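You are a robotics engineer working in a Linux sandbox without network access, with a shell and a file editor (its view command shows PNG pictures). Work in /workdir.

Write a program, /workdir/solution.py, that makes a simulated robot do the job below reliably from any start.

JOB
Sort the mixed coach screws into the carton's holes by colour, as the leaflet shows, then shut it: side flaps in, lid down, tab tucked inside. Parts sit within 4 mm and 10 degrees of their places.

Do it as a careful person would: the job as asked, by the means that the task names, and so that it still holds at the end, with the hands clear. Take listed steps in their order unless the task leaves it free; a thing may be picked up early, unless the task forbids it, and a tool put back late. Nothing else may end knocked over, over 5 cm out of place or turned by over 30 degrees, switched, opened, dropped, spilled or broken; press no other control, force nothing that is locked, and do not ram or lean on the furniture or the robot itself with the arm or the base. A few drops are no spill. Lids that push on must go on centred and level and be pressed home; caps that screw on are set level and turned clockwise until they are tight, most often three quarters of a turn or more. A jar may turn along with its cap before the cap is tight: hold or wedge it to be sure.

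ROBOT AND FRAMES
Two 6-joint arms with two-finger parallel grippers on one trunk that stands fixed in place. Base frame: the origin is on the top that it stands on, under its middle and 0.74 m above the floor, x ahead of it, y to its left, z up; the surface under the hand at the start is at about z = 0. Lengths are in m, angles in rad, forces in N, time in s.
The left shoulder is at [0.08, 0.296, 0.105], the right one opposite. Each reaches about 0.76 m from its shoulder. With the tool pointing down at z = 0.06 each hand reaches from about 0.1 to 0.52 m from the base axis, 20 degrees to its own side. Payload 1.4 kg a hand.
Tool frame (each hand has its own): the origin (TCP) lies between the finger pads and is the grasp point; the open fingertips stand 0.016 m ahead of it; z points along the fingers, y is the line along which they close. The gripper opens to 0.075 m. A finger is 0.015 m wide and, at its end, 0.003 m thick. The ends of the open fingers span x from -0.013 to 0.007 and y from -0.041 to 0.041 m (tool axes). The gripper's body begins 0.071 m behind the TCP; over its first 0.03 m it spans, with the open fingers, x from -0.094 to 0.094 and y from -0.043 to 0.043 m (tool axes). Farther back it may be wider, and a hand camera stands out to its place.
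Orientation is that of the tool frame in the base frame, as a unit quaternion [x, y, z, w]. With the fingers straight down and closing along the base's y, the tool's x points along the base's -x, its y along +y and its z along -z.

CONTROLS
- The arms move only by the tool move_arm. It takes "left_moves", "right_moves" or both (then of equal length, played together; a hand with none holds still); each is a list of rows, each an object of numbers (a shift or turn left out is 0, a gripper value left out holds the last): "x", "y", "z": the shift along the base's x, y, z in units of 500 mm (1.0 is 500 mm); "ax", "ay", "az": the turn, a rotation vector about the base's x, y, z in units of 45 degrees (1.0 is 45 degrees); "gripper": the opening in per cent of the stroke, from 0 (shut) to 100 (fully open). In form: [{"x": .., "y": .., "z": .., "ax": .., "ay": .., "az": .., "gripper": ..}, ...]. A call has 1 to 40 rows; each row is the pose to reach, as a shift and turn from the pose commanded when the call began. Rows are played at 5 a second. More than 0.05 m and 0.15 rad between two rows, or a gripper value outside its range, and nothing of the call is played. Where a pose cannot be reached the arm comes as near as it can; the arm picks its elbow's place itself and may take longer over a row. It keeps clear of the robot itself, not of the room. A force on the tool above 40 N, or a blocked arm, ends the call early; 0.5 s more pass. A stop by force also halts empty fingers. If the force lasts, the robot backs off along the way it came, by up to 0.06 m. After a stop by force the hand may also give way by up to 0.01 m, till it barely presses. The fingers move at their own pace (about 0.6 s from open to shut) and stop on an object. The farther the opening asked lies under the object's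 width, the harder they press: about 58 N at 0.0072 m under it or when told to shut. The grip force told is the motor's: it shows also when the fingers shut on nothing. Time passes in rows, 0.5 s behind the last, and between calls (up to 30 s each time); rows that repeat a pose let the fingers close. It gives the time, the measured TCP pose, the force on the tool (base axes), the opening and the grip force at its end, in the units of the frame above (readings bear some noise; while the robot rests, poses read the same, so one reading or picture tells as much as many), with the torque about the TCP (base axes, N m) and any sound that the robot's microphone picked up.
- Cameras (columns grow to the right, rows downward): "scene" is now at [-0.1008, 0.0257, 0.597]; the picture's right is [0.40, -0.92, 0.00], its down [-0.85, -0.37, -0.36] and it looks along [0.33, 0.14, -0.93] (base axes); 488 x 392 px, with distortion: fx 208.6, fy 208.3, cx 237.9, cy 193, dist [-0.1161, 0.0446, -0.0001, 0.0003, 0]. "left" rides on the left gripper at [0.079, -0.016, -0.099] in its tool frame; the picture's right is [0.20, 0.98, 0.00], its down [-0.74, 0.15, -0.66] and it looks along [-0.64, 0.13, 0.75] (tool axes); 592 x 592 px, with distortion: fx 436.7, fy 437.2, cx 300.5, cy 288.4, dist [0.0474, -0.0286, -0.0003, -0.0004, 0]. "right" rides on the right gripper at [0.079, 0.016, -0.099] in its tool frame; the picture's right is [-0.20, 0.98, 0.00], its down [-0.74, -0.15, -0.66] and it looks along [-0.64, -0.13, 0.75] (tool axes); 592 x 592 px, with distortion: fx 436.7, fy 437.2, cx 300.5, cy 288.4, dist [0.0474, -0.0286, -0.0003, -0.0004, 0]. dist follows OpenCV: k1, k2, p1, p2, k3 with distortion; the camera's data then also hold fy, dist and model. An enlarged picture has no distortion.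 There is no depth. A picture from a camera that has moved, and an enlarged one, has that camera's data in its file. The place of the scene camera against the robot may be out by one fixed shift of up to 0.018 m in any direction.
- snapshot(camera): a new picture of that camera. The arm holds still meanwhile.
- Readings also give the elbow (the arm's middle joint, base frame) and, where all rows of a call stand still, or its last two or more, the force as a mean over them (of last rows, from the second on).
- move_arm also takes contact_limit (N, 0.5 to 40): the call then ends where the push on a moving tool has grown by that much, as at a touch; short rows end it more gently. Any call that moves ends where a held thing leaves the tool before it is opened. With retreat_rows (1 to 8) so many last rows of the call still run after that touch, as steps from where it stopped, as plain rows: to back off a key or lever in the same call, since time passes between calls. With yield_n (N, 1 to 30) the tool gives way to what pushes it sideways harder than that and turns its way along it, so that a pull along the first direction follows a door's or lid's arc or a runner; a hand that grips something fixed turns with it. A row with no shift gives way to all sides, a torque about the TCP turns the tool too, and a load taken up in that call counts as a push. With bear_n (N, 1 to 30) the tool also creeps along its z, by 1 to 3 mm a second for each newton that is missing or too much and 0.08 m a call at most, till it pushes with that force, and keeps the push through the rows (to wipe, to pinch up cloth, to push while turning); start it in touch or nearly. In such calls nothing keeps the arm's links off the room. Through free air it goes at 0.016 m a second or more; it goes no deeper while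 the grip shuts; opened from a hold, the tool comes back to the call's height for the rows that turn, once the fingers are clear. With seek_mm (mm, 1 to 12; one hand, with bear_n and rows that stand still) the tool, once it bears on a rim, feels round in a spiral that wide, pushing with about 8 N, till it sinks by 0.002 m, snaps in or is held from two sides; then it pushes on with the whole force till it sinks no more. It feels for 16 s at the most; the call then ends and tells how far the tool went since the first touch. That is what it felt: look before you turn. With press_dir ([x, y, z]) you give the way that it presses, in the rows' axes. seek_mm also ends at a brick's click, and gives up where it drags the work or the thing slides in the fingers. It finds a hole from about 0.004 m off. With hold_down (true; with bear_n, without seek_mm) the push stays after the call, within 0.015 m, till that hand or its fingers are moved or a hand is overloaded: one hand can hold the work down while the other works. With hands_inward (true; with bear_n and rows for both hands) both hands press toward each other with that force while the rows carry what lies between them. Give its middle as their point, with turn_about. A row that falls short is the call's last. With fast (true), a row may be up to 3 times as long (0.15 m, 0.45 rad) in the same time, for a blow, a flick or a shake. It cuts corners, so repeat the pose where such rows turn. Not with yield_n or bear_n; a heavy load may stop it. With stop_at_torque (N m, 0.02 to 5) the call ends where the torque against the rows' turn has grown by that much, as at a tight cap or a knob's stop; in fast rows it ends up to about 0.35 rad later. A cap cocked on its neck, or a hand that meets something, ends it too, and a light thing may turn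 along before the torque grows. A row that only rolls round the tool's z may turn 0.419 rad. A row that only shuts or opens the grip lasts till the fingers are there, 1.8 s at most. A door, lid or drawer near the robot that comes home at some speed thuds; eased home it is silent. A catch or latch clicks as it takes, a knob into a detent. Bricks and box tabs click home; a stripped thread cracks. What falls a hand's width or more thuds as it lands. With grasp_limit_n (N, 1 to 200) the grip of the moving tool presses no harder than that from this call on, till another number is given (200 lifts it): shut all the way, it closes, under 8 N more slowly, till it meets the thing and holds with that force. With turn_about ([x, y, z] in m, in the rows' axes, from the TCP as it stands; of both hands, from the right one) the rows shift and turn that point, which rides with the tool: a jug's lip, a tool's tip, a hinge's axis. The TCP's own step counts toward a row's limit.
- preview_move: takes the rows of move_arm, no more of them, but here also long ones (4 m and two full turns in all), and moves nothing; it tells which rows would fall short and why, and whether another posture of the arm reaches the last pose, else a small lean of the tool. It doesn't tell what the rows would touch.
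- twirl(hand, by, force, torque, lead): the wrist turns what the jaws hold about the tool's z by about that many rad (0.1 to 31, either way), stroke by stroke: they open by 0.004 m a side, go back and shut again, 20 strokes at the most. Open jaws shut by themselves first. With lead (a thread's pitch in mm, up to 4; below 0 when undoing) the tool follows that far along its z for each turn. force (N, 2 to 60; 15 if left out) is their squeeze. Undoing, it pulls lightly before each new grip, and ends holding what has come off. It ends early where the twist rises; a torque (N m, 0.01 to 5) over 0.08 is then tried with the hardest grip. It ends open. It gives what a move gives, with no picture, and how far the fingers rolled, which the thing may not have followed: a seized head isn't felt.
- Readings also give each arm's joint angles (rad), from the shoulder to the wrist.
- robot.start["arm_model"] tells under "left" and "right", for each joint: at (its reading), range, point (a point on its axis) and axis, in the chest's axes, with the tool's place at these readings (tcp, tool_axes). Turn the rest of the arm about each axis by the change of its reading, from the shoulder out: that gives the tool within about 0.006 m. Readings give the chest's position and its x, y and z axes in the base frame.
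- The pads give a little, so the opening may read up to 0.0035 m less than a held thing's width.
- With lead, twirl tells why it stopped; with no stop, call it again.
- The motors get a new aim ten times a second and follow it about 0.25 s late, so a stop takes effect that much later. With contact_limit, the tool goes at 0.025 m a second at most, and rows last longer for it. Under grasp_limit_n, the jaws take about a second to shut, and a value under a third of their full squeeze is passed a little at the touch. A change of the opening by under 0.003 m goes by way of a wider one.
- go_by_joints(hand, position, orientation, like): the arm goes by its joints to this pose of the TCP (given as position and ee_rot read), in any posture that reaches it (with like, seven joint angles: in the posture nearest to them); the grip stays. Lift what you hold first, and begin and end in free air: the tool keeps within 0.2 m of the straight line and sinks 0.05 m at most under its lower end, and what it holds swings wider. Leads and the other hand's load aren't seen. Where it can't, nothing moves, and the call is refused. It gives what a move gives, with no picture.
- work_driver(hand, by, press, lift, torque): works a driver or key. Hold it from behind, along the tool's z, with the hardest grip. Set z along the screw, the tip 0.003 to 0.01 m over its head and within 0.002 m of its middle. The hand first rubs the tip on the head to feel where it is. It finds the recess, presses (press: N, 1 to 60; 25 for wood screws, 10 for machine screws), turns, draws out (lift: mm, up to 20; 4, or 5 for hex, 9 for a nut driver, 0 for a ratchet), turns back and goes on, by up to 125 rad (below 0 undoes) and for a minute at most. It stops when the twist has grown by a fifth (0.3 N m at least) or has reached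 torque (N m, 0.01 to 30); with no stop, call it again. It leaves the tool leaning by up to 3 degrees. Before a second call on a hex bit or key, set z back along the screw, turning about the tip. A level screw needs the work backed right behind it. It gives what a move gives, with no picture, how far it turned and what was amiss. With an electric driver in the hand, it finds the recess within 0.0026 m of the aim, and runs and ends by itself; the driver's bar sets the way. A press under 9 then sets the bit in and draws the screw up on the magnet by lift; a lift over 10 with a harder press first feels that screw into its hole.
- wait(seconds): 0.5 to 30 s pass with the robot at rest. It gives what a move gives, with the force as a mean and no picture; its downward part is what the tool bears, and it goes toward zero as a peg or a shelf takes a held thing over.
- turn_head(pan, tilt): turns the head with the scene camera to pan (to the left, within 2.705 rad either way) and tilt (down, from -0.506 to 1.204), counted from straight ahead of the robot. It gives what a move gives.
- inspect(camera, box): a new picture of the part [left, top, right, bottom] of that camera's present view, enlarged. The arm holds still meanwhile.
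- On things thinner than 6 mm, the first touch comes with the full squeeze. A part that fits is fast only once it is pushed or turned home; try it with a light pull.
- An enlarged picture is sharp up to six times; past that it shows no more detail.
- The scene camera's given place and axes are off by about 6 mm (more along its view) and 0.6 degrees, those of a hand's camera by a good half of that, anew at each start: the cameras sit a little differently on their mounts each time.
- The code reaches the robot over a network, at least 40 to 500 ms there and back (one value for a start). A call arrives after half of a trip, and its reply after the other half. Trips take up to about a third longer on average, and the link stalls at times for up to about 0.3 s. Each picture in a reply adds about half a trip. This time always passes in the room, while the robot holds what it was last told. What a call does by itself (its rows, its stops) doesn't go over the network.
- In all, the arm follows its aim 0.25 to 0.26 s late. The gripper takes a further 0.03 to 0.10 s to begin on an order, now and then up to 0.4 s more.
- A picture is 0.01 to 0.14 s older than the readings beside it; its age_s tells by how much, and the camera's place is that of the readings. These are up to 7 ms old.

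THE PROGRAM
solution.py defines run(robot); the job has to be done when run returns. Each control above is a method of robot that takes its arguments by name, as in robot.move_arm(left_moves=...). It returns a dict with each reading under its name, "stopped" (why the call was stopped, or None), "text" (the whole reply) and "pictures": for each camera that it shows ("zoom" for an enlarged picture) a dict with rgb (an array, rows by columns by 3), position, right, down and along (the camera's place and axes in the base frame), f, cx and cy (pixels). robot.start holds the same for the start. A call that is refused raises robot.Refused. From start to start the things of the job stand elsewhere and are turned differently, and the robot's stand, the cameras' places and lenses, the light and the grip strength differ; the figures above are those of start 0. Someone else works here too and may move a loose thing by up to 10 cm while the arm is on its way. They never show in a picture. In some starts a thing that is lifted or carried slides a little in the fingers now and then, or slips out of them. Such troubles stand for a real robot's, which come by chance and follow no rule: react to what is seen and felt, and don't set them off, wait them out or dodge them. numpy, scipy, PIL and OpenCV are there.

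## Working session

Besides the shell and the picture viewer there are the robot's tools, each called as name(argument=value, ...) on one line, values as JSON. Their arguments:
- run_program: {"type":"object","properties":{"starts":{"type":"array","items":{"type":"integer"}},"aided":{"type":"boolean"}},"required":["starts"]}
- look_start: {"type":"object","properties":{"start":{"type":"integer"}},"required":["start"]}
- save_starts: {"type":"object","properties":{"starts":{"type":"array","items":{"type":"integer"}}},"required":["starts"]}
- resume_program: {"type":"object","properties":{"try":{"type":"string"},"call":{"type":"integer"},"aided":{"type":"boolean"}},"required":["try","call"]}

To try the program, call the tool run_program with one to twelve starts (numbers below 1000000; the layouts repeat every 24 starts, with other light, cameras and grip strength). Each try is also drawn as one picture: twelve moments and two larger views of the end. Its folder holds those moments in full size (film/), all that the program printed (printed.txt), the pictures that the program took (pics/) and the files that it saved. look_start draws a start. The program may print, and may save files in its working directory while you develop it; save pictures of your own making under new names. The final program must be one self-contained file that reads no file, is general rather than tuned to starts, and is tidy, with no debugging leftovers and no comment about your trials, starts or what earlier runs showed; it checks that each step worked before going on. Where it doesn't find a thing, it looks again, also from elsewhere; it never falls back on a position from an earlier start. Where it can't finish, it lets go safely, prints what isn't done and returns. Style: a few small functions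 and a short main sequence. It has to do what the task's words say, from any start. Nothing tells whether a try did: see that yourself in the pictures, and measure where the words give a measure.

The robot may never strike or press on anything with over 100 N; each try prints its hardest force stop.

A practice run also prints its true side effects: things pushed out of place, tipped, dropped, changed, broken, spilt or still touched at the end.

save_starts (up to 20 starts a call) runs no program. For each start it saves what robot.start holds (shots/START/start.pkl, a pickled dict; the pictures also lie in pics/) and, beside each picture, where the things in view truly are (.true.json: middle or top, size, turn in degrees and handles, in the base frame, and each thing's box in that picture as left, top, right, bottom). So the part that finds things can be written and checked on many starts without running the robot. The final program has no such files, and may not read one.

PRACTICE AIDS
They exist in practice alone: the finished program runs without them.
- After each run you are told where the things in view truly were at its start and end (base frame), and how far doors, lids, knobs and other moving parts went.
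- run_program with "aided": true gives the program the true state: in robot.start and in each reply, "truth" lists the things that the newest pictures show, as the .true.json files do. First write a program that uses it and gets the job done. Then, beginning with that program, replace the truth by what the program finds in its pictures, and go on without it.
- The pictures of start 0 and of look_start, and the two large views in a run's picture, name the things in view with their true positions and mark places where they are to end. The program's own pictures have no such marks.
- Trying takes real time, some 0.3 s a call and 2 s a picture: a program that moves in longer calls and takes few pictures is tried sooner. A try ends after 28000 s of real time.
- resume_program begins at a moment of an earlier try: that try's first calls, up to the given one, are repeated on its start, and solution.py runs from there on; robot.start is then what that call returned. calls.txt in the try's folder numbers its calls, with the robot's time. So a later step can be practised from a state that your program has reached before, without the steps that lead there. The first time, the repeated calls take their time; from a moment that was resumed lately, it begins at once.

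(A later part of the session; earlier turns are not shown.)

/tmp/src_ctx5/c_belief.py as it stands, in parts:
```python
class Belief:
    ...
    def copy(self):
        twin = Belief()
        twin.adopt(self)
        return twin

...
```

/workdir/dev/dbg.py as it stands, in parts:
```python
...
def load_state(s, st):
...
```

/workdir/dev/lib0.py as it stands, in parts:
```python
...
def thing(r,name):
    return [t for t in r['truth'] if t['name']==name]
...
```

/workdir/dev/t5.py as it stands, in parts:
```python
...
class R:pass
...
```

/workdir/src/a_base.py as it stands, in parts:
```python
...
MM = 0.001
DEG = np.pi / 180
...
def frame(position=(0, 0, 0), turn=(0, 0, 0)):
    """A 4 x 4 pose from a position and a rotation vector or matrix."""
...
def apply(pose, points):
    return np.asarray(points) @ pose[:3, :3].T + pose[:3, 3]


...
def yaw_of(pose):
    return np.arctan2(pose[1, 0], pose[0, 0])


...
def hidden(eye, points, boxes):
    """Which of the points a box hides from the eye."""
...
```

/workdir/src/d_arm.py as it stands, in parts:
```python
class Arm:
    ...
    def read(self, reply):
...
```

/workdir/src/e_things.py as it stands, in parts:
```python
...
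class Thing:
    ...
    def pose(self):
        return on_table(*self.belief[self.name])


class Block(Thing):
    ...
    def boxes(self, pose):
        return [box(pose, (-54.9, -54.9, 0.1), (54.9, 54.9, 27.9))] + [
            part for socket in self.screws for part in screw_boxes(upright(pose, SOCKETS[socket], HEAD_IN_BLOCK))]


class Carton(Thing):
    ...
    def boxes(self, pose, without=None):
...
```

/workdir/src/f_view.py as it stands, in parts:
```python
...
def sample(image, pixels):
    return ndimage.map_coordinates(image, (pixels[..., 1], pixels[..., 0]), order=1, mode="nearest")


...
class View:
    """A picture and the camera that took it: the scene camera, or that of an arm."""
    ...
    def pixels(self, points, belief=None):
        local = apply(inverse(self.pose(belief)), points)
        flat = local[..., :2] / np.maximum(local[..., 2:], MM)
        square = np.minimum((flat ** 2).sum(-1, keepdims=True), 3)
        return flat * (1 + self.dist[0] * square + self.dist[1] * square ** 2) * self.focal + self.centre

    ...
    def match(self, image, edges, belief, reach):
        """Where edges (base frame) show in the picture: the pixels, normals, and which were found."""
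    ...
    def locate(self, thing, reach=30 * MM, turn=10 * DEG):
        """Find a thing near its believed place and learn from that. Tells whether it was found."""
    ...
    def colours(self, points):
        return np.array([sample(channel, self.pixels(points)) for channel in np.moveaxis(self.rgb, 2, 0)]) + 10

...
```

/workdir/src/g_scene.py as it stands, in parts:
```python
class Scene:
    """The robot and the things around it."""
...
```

View /tmp/end.png

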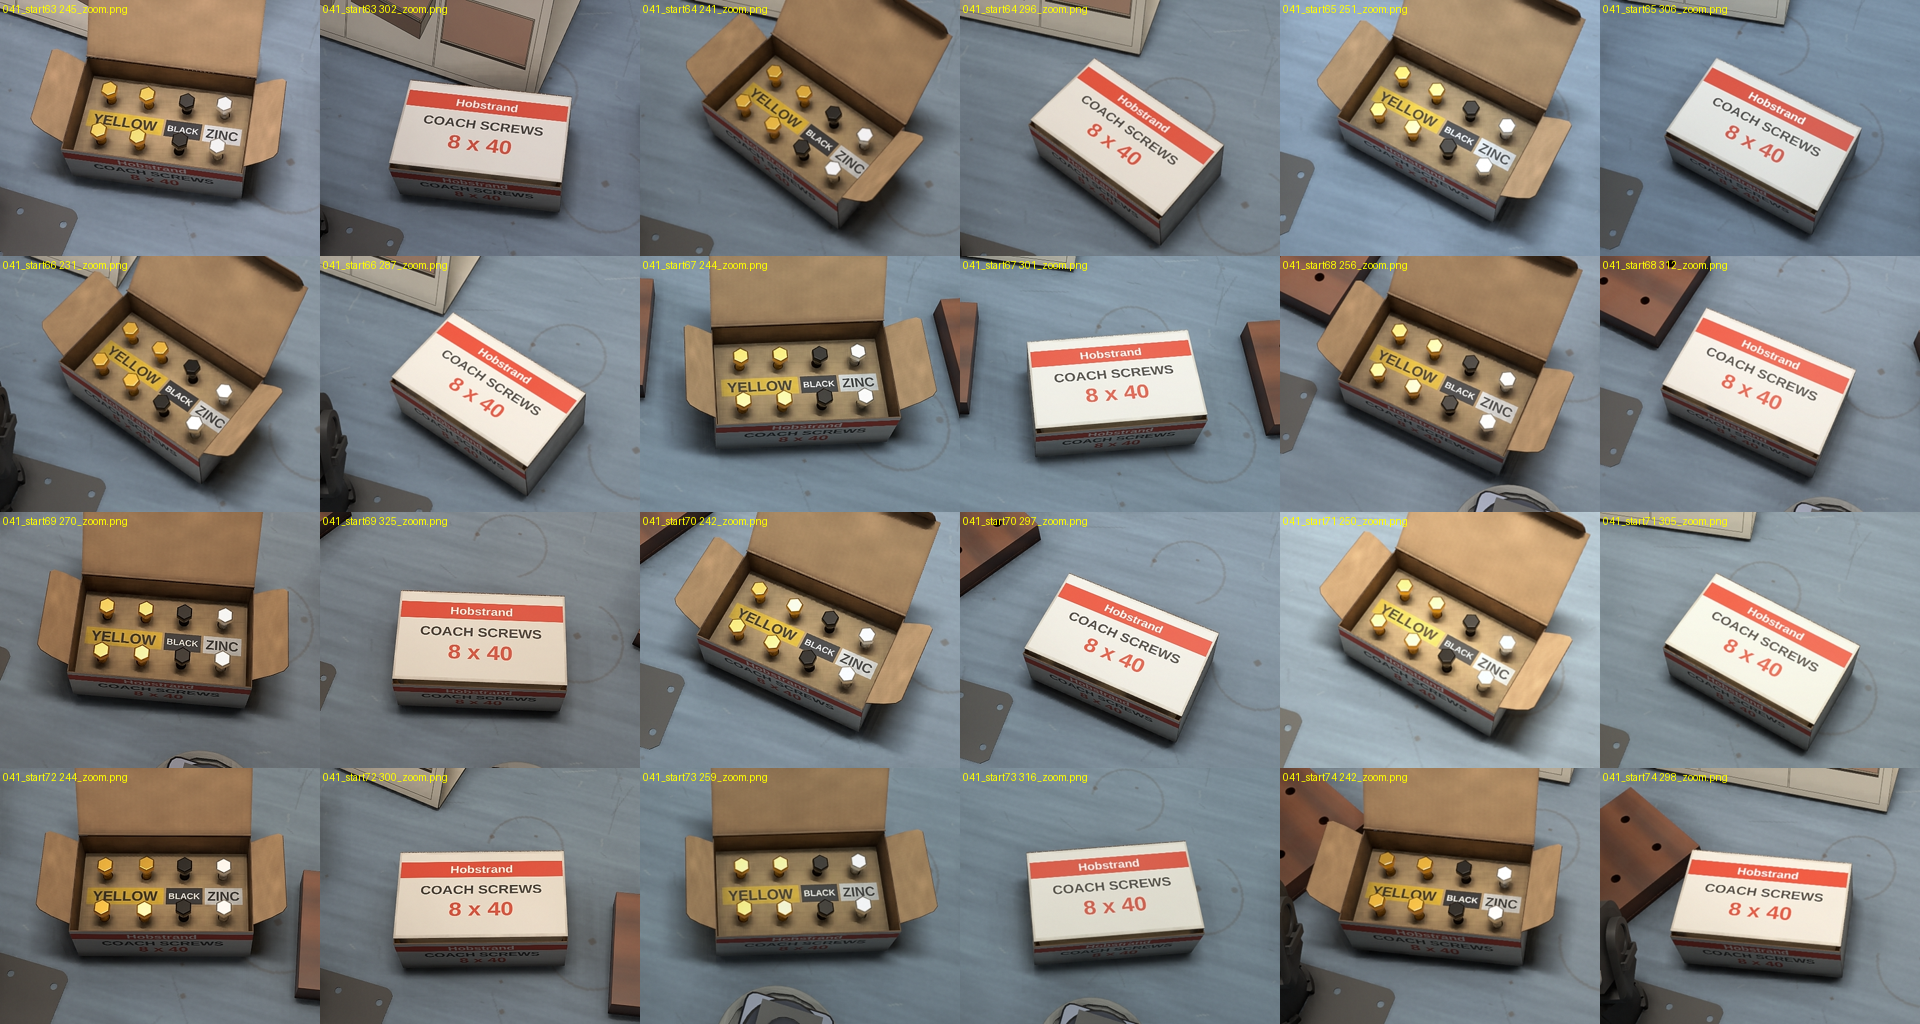

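```bash
cd /workdir; cat dev/t8.py; cat dev/t2.py; cat dev/from.py; cat dev/ed.py; grep -hE "REF|AFTER" runs/040_*/notes.txt | cut -c1-170 | head -50; python3 - <<'EOF'
import pickle
st,log=pickle.load(open('/workdir/runs/040_start57/log.pkl','rb'))
print([t for t in log[-1][2]['truth'] if t['name'].endswith('coach screw')][:3])
EOF
```

```text
exec(open('dev/t5.py').read().split("if __name__")[0])
def state(run,k=None):
    start,states=pickle.load(open(run+'/states.pkl','rb'));r=R();r.start=start;r.truth=[];r.log=[];r.time=0;r._r=r
    s=Scene(r);load_state(s,states[k or max(states)]);return s
def overlay(run,k,name=None,scale=1.5):
    s,v,_=view_at(run,k);s2=state(run,k)
    im=cv2.resize((v.rgb*(0.6+0.4*v.free[...,None])).astype(np.uint8)[...,::-1],None,fx=scale,fy=scale,interpolation=cv2.INTER_CUBIC)
    for sc,col in((s,(0,0,255)),(s2,(0,255,0))):
        for th in sc.things:
            if name and th.name!=name:continue
            b=sc.belief;eye=v.pose(b)[:3,3];P=apply(th.pose,th.edges(apply(inverse(th.pose),eye),b)[:,0]);P=P[~hidden(eye,P,sc.boxes())]
            for p in v.pixels(P,b):cv2.circle(im,(int((p[0]+.5)*scale),int((p[1]+.5)*scale)),1,col,-1)
    return im
# offline planning check on all layouts (truth from shots; left block from logs where hidden)
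import sys,pickle,time,glob,json
import numpy as np
np.set_printoptions(precision=3,suppress=True,linewidth=170)
exec(''.join(open(f).read() for f in sorted(glob.glob('src/*.py'))))
class R: pass
def layout(n):
    T=[]
    for f in glob.glob(f'shots/{n}/pics/*.true.json'):
        for t in json.load(open(f))['things']:
            if not any(u['name']==t['name'] and u['centre']==t['centre'] for u in T):T.append(t)
    r=R();r.start=pickle.load(open(f'shots/{n}/start.pkl','rb'));s=Scene(r);bl=list(s.blocks)
    for t in T:
        p=np.r_[t['centre'][:2],t.get('yaw',0)*DEG]
        if t['name']=='coach screw carton':th=s.carton
        elif t['name']=='screw block':th=bl.pop(0);th.screws={0:'yellow',3:'yellow',1:'black',2:'zinc'}
        elif t['name']=='leaflet':th=s.leaflet;p[:2]=apply(on_table(*p),(0,-0.096,0))[:2]
        else:continue
        s.belief.reset(th.name,p,UNKNOWN_PLACE);s.things.append(th)
    for b in bl:s.blocks.remove(b)
    for b in s.blocks:
        b.screws={}
        for k in range(4):
            c=b.screw(k)[:2,3]
            for t in T:
                if t['name'].endswith('coach screw') and np.linalg.norm(c-t['centre'][:2])<.01:b.screws[k]=t['name'].split()[0]
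    for b in s.blocks:
        rest=['black','yellow','zinc','yellow']
        for c in b.screws.values():rest.remove(c)
        for k in range(4):
            if k not in b.screws:b.screws[k]=rest.pop()
    for a in s.arms.values():s.belief.mean[s.belief.slots[a.side][:6]]=np.random.default_rng(n+len(a.side)).normal(size=6)*1.3*DEG
    for a in s.arms.values():put(a,REST[a.side])
    return s
def put(a,q):a.joints=q.copy()
if __name__=='__main__':
  for n in map(int,sys.argv[1:]):
    s=layout(n);t0=time.time();out=[];last=None
    for colour in HOLE_COLOURS:
        ch=plan(s,colour,[last]) if last else (False,)
        if not ch[0]:ch=plan(s,colour,list(s.arms.values()))
        if not ch[0]:out.append('FAIL '+colour);continue
        _,sc,arm,lean,block,socket,hole=ch;ob=s.obstacles(arm)
        a,ta=best_grip(arm,block.screw(socket),in_hand(lean),ob,PICK_GAP);b,tb=best_grip(arm,s.carton.screw(hole),in_hand(lean),ob,RELEASE_GAP)
        v=''
        try:va=viewpoint(arm,block,*heading_of(ta));v+='%d'%round(heading_of(va)[0]-heading_of(ta)[0])
        except Trouble:v+='X'
        arm.held=in_hand(lean)
        try:vb=viewpoint(arm,s.carton,*heading_of(tb));v+='/%d'%round(heading_of(vb)[0]-heading_of(tb)[0])
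        except Trouble:v+='/X'
        arm.held=None
        out.append('%s%d:%d %.1f %s'%(arm.side[0],hole,lean,min(a,b),v if v!='0/0' else ''));last=arm
        s.carton.screws[hole]=block.screws.pop(socket)
    print(n,len(s.blocks),'%.0fs'%(time.time()-t0),' | '.join(out))


# ======== start from a saved state of an earlier try: FROM = (rundir, call), experiment(s)
def _run(rec):
    start, states = pickle.load(open('/workdir/' + FROM[0] + '/states.pkl', 'rb'))
    now = rec.start; rec.start = start; BASE[0] = FROM[1]
    s = Scene(rec); load_state(s, states[FROM[1]])
    if 'left_position' in now:
        for a in s.arms.values(): a.read(now)
    experiment(s)
def sub(f,a,b,n=1):
    f=f if '/' in f else '/workdir/src/'+next(x for x in sorted(__import__('os').listdir('/workdir/src')) if x.startswith(f))
    s=open(f).read(); assert a in s,(f,a); open(f,'w').write(s.replace(a,b,n))
#30 t54 REF
#52 t90 AFTER yellow
#69 t116 AFTER yellow y[-26  15  33] tilt 86
#87 t148 AFTER yellow y[-26  15  33] tilt 86
#112 t188 AFTER yellow y[-26  15  33] tilt 86 y[369 317 349] tilt 11
#126 t215 AFTER black y[-26  15  33] tilt 86 y[316 421   5] tilt 86 b[50 24 34] tilt 84
#177 t295 REF y[-26  15  33] tilt 86 y[317 421   5] tilt 86 b[47 26 33] tilt 86
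#202 t331 AFTER zinc y[-26  15  33] tilt 86 y[317 421   5] tilt 86 b[47 26 33] tilt 86
#30 t49 REF
#53 t85 REF
#68 t107 AFTER yellow y[ 4  0 33] tilt 86
#87 t136 AFTER yellow y[ 4 -1 33] tilt 86 y[-20  19  33] tilt 86
#105 t166 AFTER yellow y[12 -1 33] tilt 88 y[-21  20  41] tilt 105 y[-20  19  33] tilt 86
#121 t192 AFTER black y[14 -1 32] tilt 88 y[-21  20  41] tilt 105 y[-20  19  33] tilt 86 b[ 40 -19  33] tilt 86
#30 t51 REF
#57 t92 REF
#75 t121 AFTER yellow
#93 t146 AFTER yellow y[119  51   5] tilt 86
#164 t254 REF y[119  51   5] tilt 86
#182 t281 AFTER zinc y[119  51   5] tilt 86 z[20  1 33] tilt 86
#206 t315 AFTER zinc y[119  51   5] tilt 86 z[20  1 33] tilt 86
#30 t57 REF
#59 t104 REF
#73 t129 AFTER yellow y[-134   86    5] tilt 86
#89 t160 AFTER yellow y[-134   86    5] tilt 86 y[-36  22  33] tilt 86
#104 t184 AFTER yellow y[-134   86    5] tilt 86 y[267 151  33] tilt 86 y[-36  22  33] tilt 86
#126 t223 AFTER black y[-134   86    5] tilt 86 y[267 151  33] tilt 86 y[-36  22  33] tilt 86
#153 t270 REF y[-134   86    5] tilt 86 y[267 151  33] tilt 86 y[-37  22  33] tilt 86 b[-1 12 44] tilt 49
#171 t297 AFTER zinc y[-134   86    5] tilt 86 y[267 151  33] tilt 86 y[-37  22  33] tilt 86 b[-1 12 44] tilt 49 z[-206   99    5] tilt 86
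#189 t330 AFTER zinc y[-134   86    5] tilt 86 y[267 151  33] tilt 86 y[-37  22  33] tilt 86 b[-1 12 44] tilt 49 z[-206   99    5] tilt 86 z[108  50   5] tilt 86
#30 t59 REF
#76 t147 REF
#97 t184 AFTER yellow y[-20  28  47] tilt 33
#118 t225 AFTER yellow y[-28  19  33] tilt 86 y[-19  25  40] tilt 23
#134 t258 AFTER black y[-28  19  33] tilt 86 y[-19  25  40] tilt 23 b[-13 -14  33] tilt 86
#149 t285 AFTER black y[-28  19  33] tilt 86 y[-19  25  40] tilt 23 b[-208   48    5] tilt 86 b[-13 -14  33] tilt 86
#164 t312 AFTER zinc y[-28  19  33] tilt 86 y[-19  25  40] tilt 23 b[-208   48    5] tilt 86 b[-13 -14  33] tilt 86 z[-162   24    5] tilt 86
#30 t49 REF
#51 t82 AFTER yellow
#71 t113 AFTER yellow y[-65  14  33] tilt 86
#99 t151 REF y[-65  14  33] tilt 86
#117 t176 AFTER yellow y[-65  14  33] tilt 86 y[98 -3  5] tilt 86
#134 t199 AFTER black y[-65  14  33] tilt 86 y[98 -3  5] tilt 86
#181 t270 REF y[-64  13  33] tilt 86 y[99 -6  5] tilt 86
#198 t297 AFTER zinc y[-64  13  33] tilt 86 y[99 -6  5] tilt 86 z[ 36 -12  33] tilt 86
[{'name': 'yellow coach screw', 'centre': [0.196, 0.196, 0.027], 'size': [0.013, 0.015, 0.046], 'yaw': 175.0, 'tilt': 6, 'foot_top_z': [0.003, 0.05]}, {'name': 'yellow coach screw', 'centre': [0.184, 0.173, 0.033], 'size': [0.013, 0.015, 0.046], 'yaw': -84.0, 'tilt': 86, 'foot_top_z': [0.022, 0.045]}, {'name': 'yellow coach screw', 'centre': [0.448, -0.288, 0.005], 'size': [0.013, 0.015, 0.046], 'yaw': -100.0, 'tilt': 86, 'foot_top_z': [-0.006, 0.017]}]
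```

```bash
cd /workdir; cat dev/t5.py | head -40; cat > dev/t15.py <<'EOF'
exec(open('dev/t8.py').read())
import re,glob,functools
from PIL import Image
def cases():
    for run in sorted(glob.glob('runs/040_*')):
        start,log=pickle.load(open(run+'/log.pkl','rb'));_,states=pickle.load(open(run+'/states.pkl','rb'))
        prev=None
        for l in open(run+'/notes.txt'):
            m=re.match(r'#(\d+) t\d+ (REF|AFTER)',l)
            if not m:continue
            k=int(m.group(1));r=R();r.start=start;r.truth=[];r.log=[];r.time=0;r._r=r
            s=Scene(r);load_state(s,states[k-1])
            views=[View(s,log[k-3+i][2]['pictures']['zoom']) for i in range(3)]
            truth={}
            for i in range(-4,0):
                for t in log[k+i][2].get('truth',[]):truth[t['name'],tuple(t['centre'])]=t
            cur=(s,views,list(truth.values()))
            if m.group(2)=='AFTER':yield run[-2:],k,l.split()[3],prev,cur
            prev=cur
if __name__=='__main__':
    ims=[]
    for run,k,colour,prev,cur in cases():
        ims.append(cur[1][0].rgb.astype(np.uint8))
    print(len(ims),ims[0].shape)
    ims=ims[1:30:3][:9]
    Image.fromarray(np.vstack([np.hstack(ims[i:i+3]) for i in (0,3,6)])).save('/tmp/a.png')
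EOF
python3 dev/t15.py
```

```text
# rectify the lid from logged pictures
import sys,pickle,glob
import numpy as np
exec(''.join(open(f).read() for f in sorted(glob.glob('src/*.py')))+open('dev/dbg.py').read().replace("open('notes.txt', 'w')","sys.stdout"))
class R:pass
def view_at(run,k):
    start,states=pickle.load(open(run+'/states.pkl','rb'));_,log=pickle.load(open(run+'/log.pkl','rb'))
    base=min(states);r=R();r.start=start;r.truth=[];r.log=[];r.time=0;r._r=r
    s=Scene(r);load_state(s,states[k-1]);name,kw,rep=log[k-1-base];pic=list(rep['pictures'].values())[0]
    return s,View(s,pic,s.arms.get(kw['camera'])),rep
def pics(run):
    start,states=pickle.load(open(run+'/states.pkl','rb'));_,log=pickle.load(open(run+'/log.pkl','rb'))
    return [(min(states)+i+1,e[0],e[1]['camera']) for i,e in enumerate(log) if e[0] in('snapshot','inspect')]
if __name__=='__main__':
    run='runs/029_start1';print(pics(run));out=[]
    for k,_,_ in pics(run)[:3]:
        s,v,_=view_at(run,k)
        g=np.dstack(np.meshgrid(np.arange(-90,90,.25),np.arange(55,-55,-.25),[58.5]))*MM
        px=v.pixels(apply(s.carton.pose,g));im=np.dstack([sample(v.rgb[...,c],px) for c in (2,1,0)]).astype(np.uint8).copy()
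        for x in range(-80,81,10):
            for y in range(-50,51,10):cv2.circle(im,((x+90)*4,(55-y)*4),1,(0,255,0),-1)
        out.append(im)
    cv2.imwrite('dev/v2.png',np.vstack(out[1:]))
30 (392, 488, 3)
```

View /tmp/a.png

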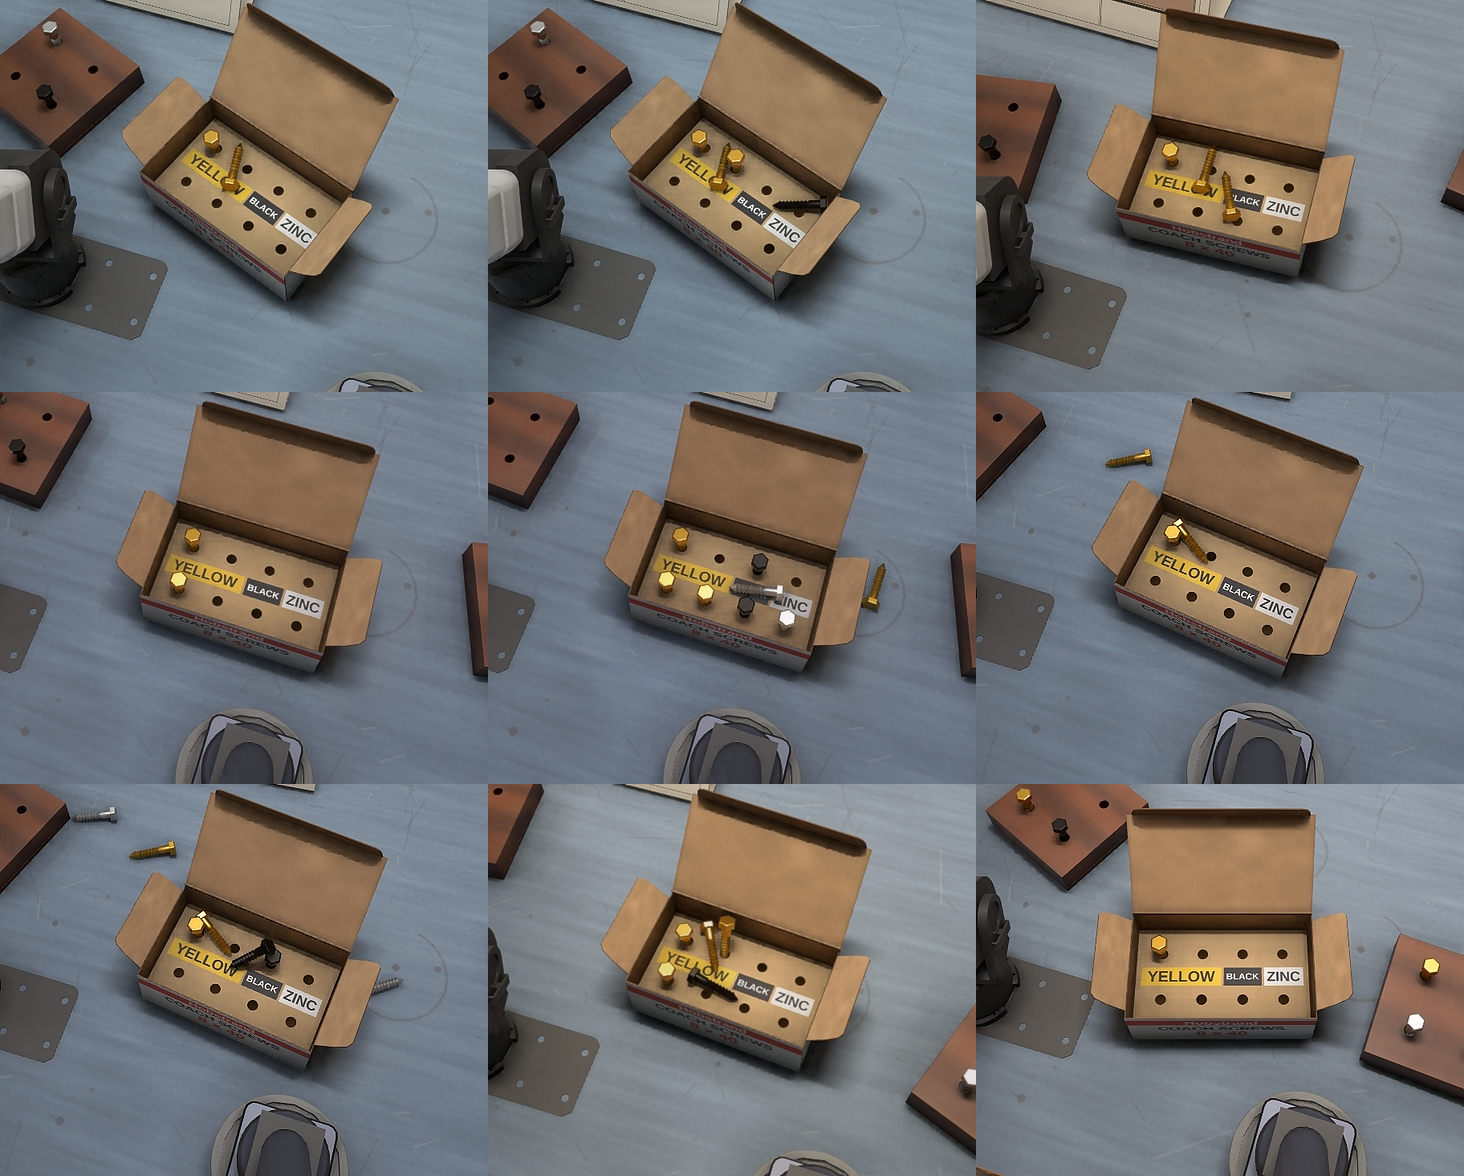

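```bash
cd /workdir; cat > dev/t16.py <<'EOF'
exec(open('dev/t15.py').read().split("if __name__=='__main__':\n    ims")[0])
GRID = np.dstack(np.meshgrid(*[np.arange(-150, 151) * MM] * 2))
def floor(thing):
    half = (75*MM,45*MM) if isinstance(thing,Carton) else (55*MM,55*MM)
    return np.dstack([GRID, 5 * MM + 28.3 * MM * (np.abs(GRID) < half).all(2)])
def plan_view(v,thing):
    points=apply(thing.pose,floor(thing))
    covered=hidden(v.pose()[:3,3],points.reshape(-1,3),v.scene.boxes()).reshape(GRID.shape[:2])|(sample(v.free,v.pixels(points))==0)
    return np.where(ndimage.binary_dilation(covered,iterations=1),np.nan,np.log(v.colours(points)))
def change(now,before):
    d=now-before; d-=np.nanmedian(d,axis=(1,2),keepdims=True)
    return np.linalg.norm(d-0.5*d.mean(0),axis=0)
def shape(turn):
    along,across=np.moveaxis(GRID[100:-100,100:-100]@frame(turn=(0,0,turn))[:2,:2],2,0)/MM
    return (np.abs(across)<np.interp(along,(-3.2,-3,3,3.2,35,43),(0,7,7,4,4,0))).astype(np.float32)
def best(c,th=0.12):
    e=np.nan_to_num(np.clip(c/th-1,-1,1)).astype(np.float32);out=[]
    for turn in np.arange(0,360,5)*DEG:
        m=shape(turn);w=m-0.4*(cv2.dilate(m,np.ones((7,7)))-m)
        sc=cv2.filter2D(e,-1,w,borderType=cv2.BORDER_CONSTANT)+cv2.filter2D(np.isfinite(c).astype(np.float32),-1,w-m,borderType=cv2.BORDER_CONSTANT)
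        _,v,_,(x,y)=cv2.minMaxLoc(sc);out.append((v/m.sum(),x,y,turn))
    return max(out)
if __name__=='__main__':
    tiles=[]
    for run,k,colour,prev,cur in cases():
        s,views,truth=cur;s0,views0,truth0=prev;res=[]
        for i,(th,th0) in enumerate(zip((s.carton,*s.blocks),(s0.carton,*s0.blocks))):
            views0[i].locate(th0);views[i].locate(th)
            now=plan_view(views[i],th);c=change(now,plan_view(views0[i],th0));res.append((best(c),i,th,c,now))
        (v,x,y,turn),i,th,c,now=max(res,key=lambda r:r[0])
        mid=apply(th.pose,floor(th)[y,x]+20.2*MM*np.array([np.cos(turn),np.sin(turn),0]))
        ts=[t for t in truth if t['name']==colour+' coach screw' and t.get('tilt',0)>10]
        t=min(ts,key=lambda t:np.linalg.norm(mid-t['centre']),default=None)
        print(run,k,colour,'%.2f'%v,[round(r[0][0],2) for r in res],t and ((mid-t['centre'])/MM).round(),t and (t['tilt'],t['yaw'],round((turn+yaw_of(th.pose))/DEG-t['yaw'])%360))
        a=np.nan_to_num(np.exp(now)-10).clip(0,255).transpose(1,2,0).astype(np.uint8);b=np.dstack([np.nan_to_num(c/0.3*255).clip(0,255).astype(np.uint8)]*3);b[np.isnan(c)]=(0,0,120)
        tl=[]
        for im in (a,b):
            im=np.pad(im,((60,60),(60,60),(0,0)));cx,cy=int(x+20*np.cos(turn)),int(y+20*np.sin(turn))
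            im=cv2.resize(im[cy+20:cy+100,cx+20:cx+100],None,fx=2,fy=2);cv2.circle(im,(2*(x-cx+40),2*(y-cy+40)),3,(255,0,0),-1);tl.append(im[::-1])
        tl=np.hstack(tl).copy();cv2.putText(tl,'%s %d %.2f'%(run,k,v),(2,12),0,.45,(0,255,0));tiles.append(tl)
    Image.fromarray(np.vstack([np.hstack(tiles[i:i+5]) for i in range(0,30,5)])).save('/tmp/a.png')
EOF
python3 dev/t16.py | grep -v '^#'
```

```text
57 52 yellow 0.16 [np.float32(0.16), np.float32(0.0), np.float32(0.0)] None None
57 69 yellow 0.30 [np.float32(0.3), np.float32(0.0), np.float32(0.0)] [-12.  -2.   0.] (86, -84.0, 89)
57 87 yellow 0.14 [np.float32(0.14), np.float32(0.0), np.float32(0.0)] [  7. -11.   0.] (86, -84.0, 79)
57 112 yellow 0.00 [np.float32(0.0), np.float32(0.0), np.float32(0.0)] [ 84. -89. -28.] (86, -84.0, 299)
57 126 black 0.43 [np.float32(0.43), np.float32(0.0), np.float32(0.0)] [-8. -1. -1.] (84, 14.0, 96)
57 202 zinc 0.15 [np.float32(0.15), np.float32(0.0), np.float32(0.0)] None None
58 68 yellow 0.38 [np.float32(0.38), np.float32(0.0), np.float32(0.02)] [-8.  1.  0.] (86, 119.0, 269)
58 87 yellow 0.38 [np.float32(0.38), np.float32(0.0), np.float32(0.0)] [-6.  0.  0.] (86, -87.0, 90)
58 105 yellow 0.40 [np.float32(0.4), np.float32(0.0), np.float32(0.0)] [-3.  2.  0.] (86, -87.0, 10)
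58 121 black 0.38 [np.float32(0.38), np.float32(0.0), np.float32(0.0)] [-6. -2.  0.] (86, -107.0, 85)
59 75 yellow 0.19 [np.float32(0.19), np.float32(0.0), np.float32(0.01)] None None
59 93 yellow 0.49 [np.float32(0.49), np.float32(0.44), np.float32(0.0)] [5. 0. 0.] (86, 87.0, 267)
59 182 zinc 0.42 [np.float32(0.42), np.float32(0.0), np.float32(0.01)] [ 1. -1.  0.] (86, -168.0, 257)
59 206 zinc 0.16 [np.float32(0.16), np.float32(0.0), np.float32(0.0)] [-30. -30.   0.] (86, -168.0, 347)
60 73 yellow 0.36 [np.float32(0.36), np.float32(0.0), np.float32(0.29)] [-12.  -3.  -0.] (86, 30.0, 257)
60 89 yellow 0.29 [np.float32(0.29), np.float32(0.0), np.float32(0.0)] [-10.   1.   0.] (86, -38.0, 95)
60 104 yellow 0.41 [np.float32(0.0), np.float32(0.41), np.float32(0.0)] [-9.  1.  0.] (86, -133.0, 345)
60 126 black 0.16 [np.float32(0.16), np.float32(0.01), np.float32(0.0)] None None
60 171 zinc 0.30 [np.float32(0.0), np.float32(0.0), np.float32(0.3)] [-15.  -3.  -0.] (86, 24.0, 258)
60 189 zinc 0.28 [np.float32(0.28), np.float32(0.0), np.float32(0.0)] [-15.   1.   0.] (86, -147.0, 279)
61 97 yellow 0.25 [np.float32(0.25), np.float32(0.0), np.float32(0.0)] [ -1.   6. -42.] (33, -39.0, 225)
61 118 yellow 0.34 [np.float32(0.34), np.float32(0.0), np.float32(0.0)] [12. -1.  0.] (86, -66.0, 327)
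61 134 black 0.37 [np.float32(0.37), np.float32(0.0), np.float32(0.0)] [-10.   9.   0.] (86, 165.0, 281)
61 149 black 0.37 [np.float32(0.0), np.float32(0.37), np.float32(0.0)] [-16.   4.   0.] (86, 19.0, 166)
61 164 zinc 0.34 [np.float32(0.03), np.float32(0.34), np.float32(0.0)] [-12.   2.   0.] (86, -151.0, 1)
62 51 yellow 0.19 [np.float32(0.19), np.float32(0.0), np.float32(0.02)] None None
62 71 yellow 0.42 [np.float32(0.42), np.float32(0.0), np.float32(0.0)] [-16.  -2.   0.] (86, 91.0, 91)
62 117 yellow 0.01 [np.float32(0.01), np.float32(0.01), np.float32(0.0)] [-12.  15.   0.] (86, -35.0, 53)
62 134 black 0.00 [np.float32(0.0), np.float32(0.0), np.float32(0.0)] None None
62 198 zinc 0.38 [np.float32(0.38), np.float32(0.33), np.float32(0.01)] [ 34. -71. -28.] (86, 174.0, 24)
```

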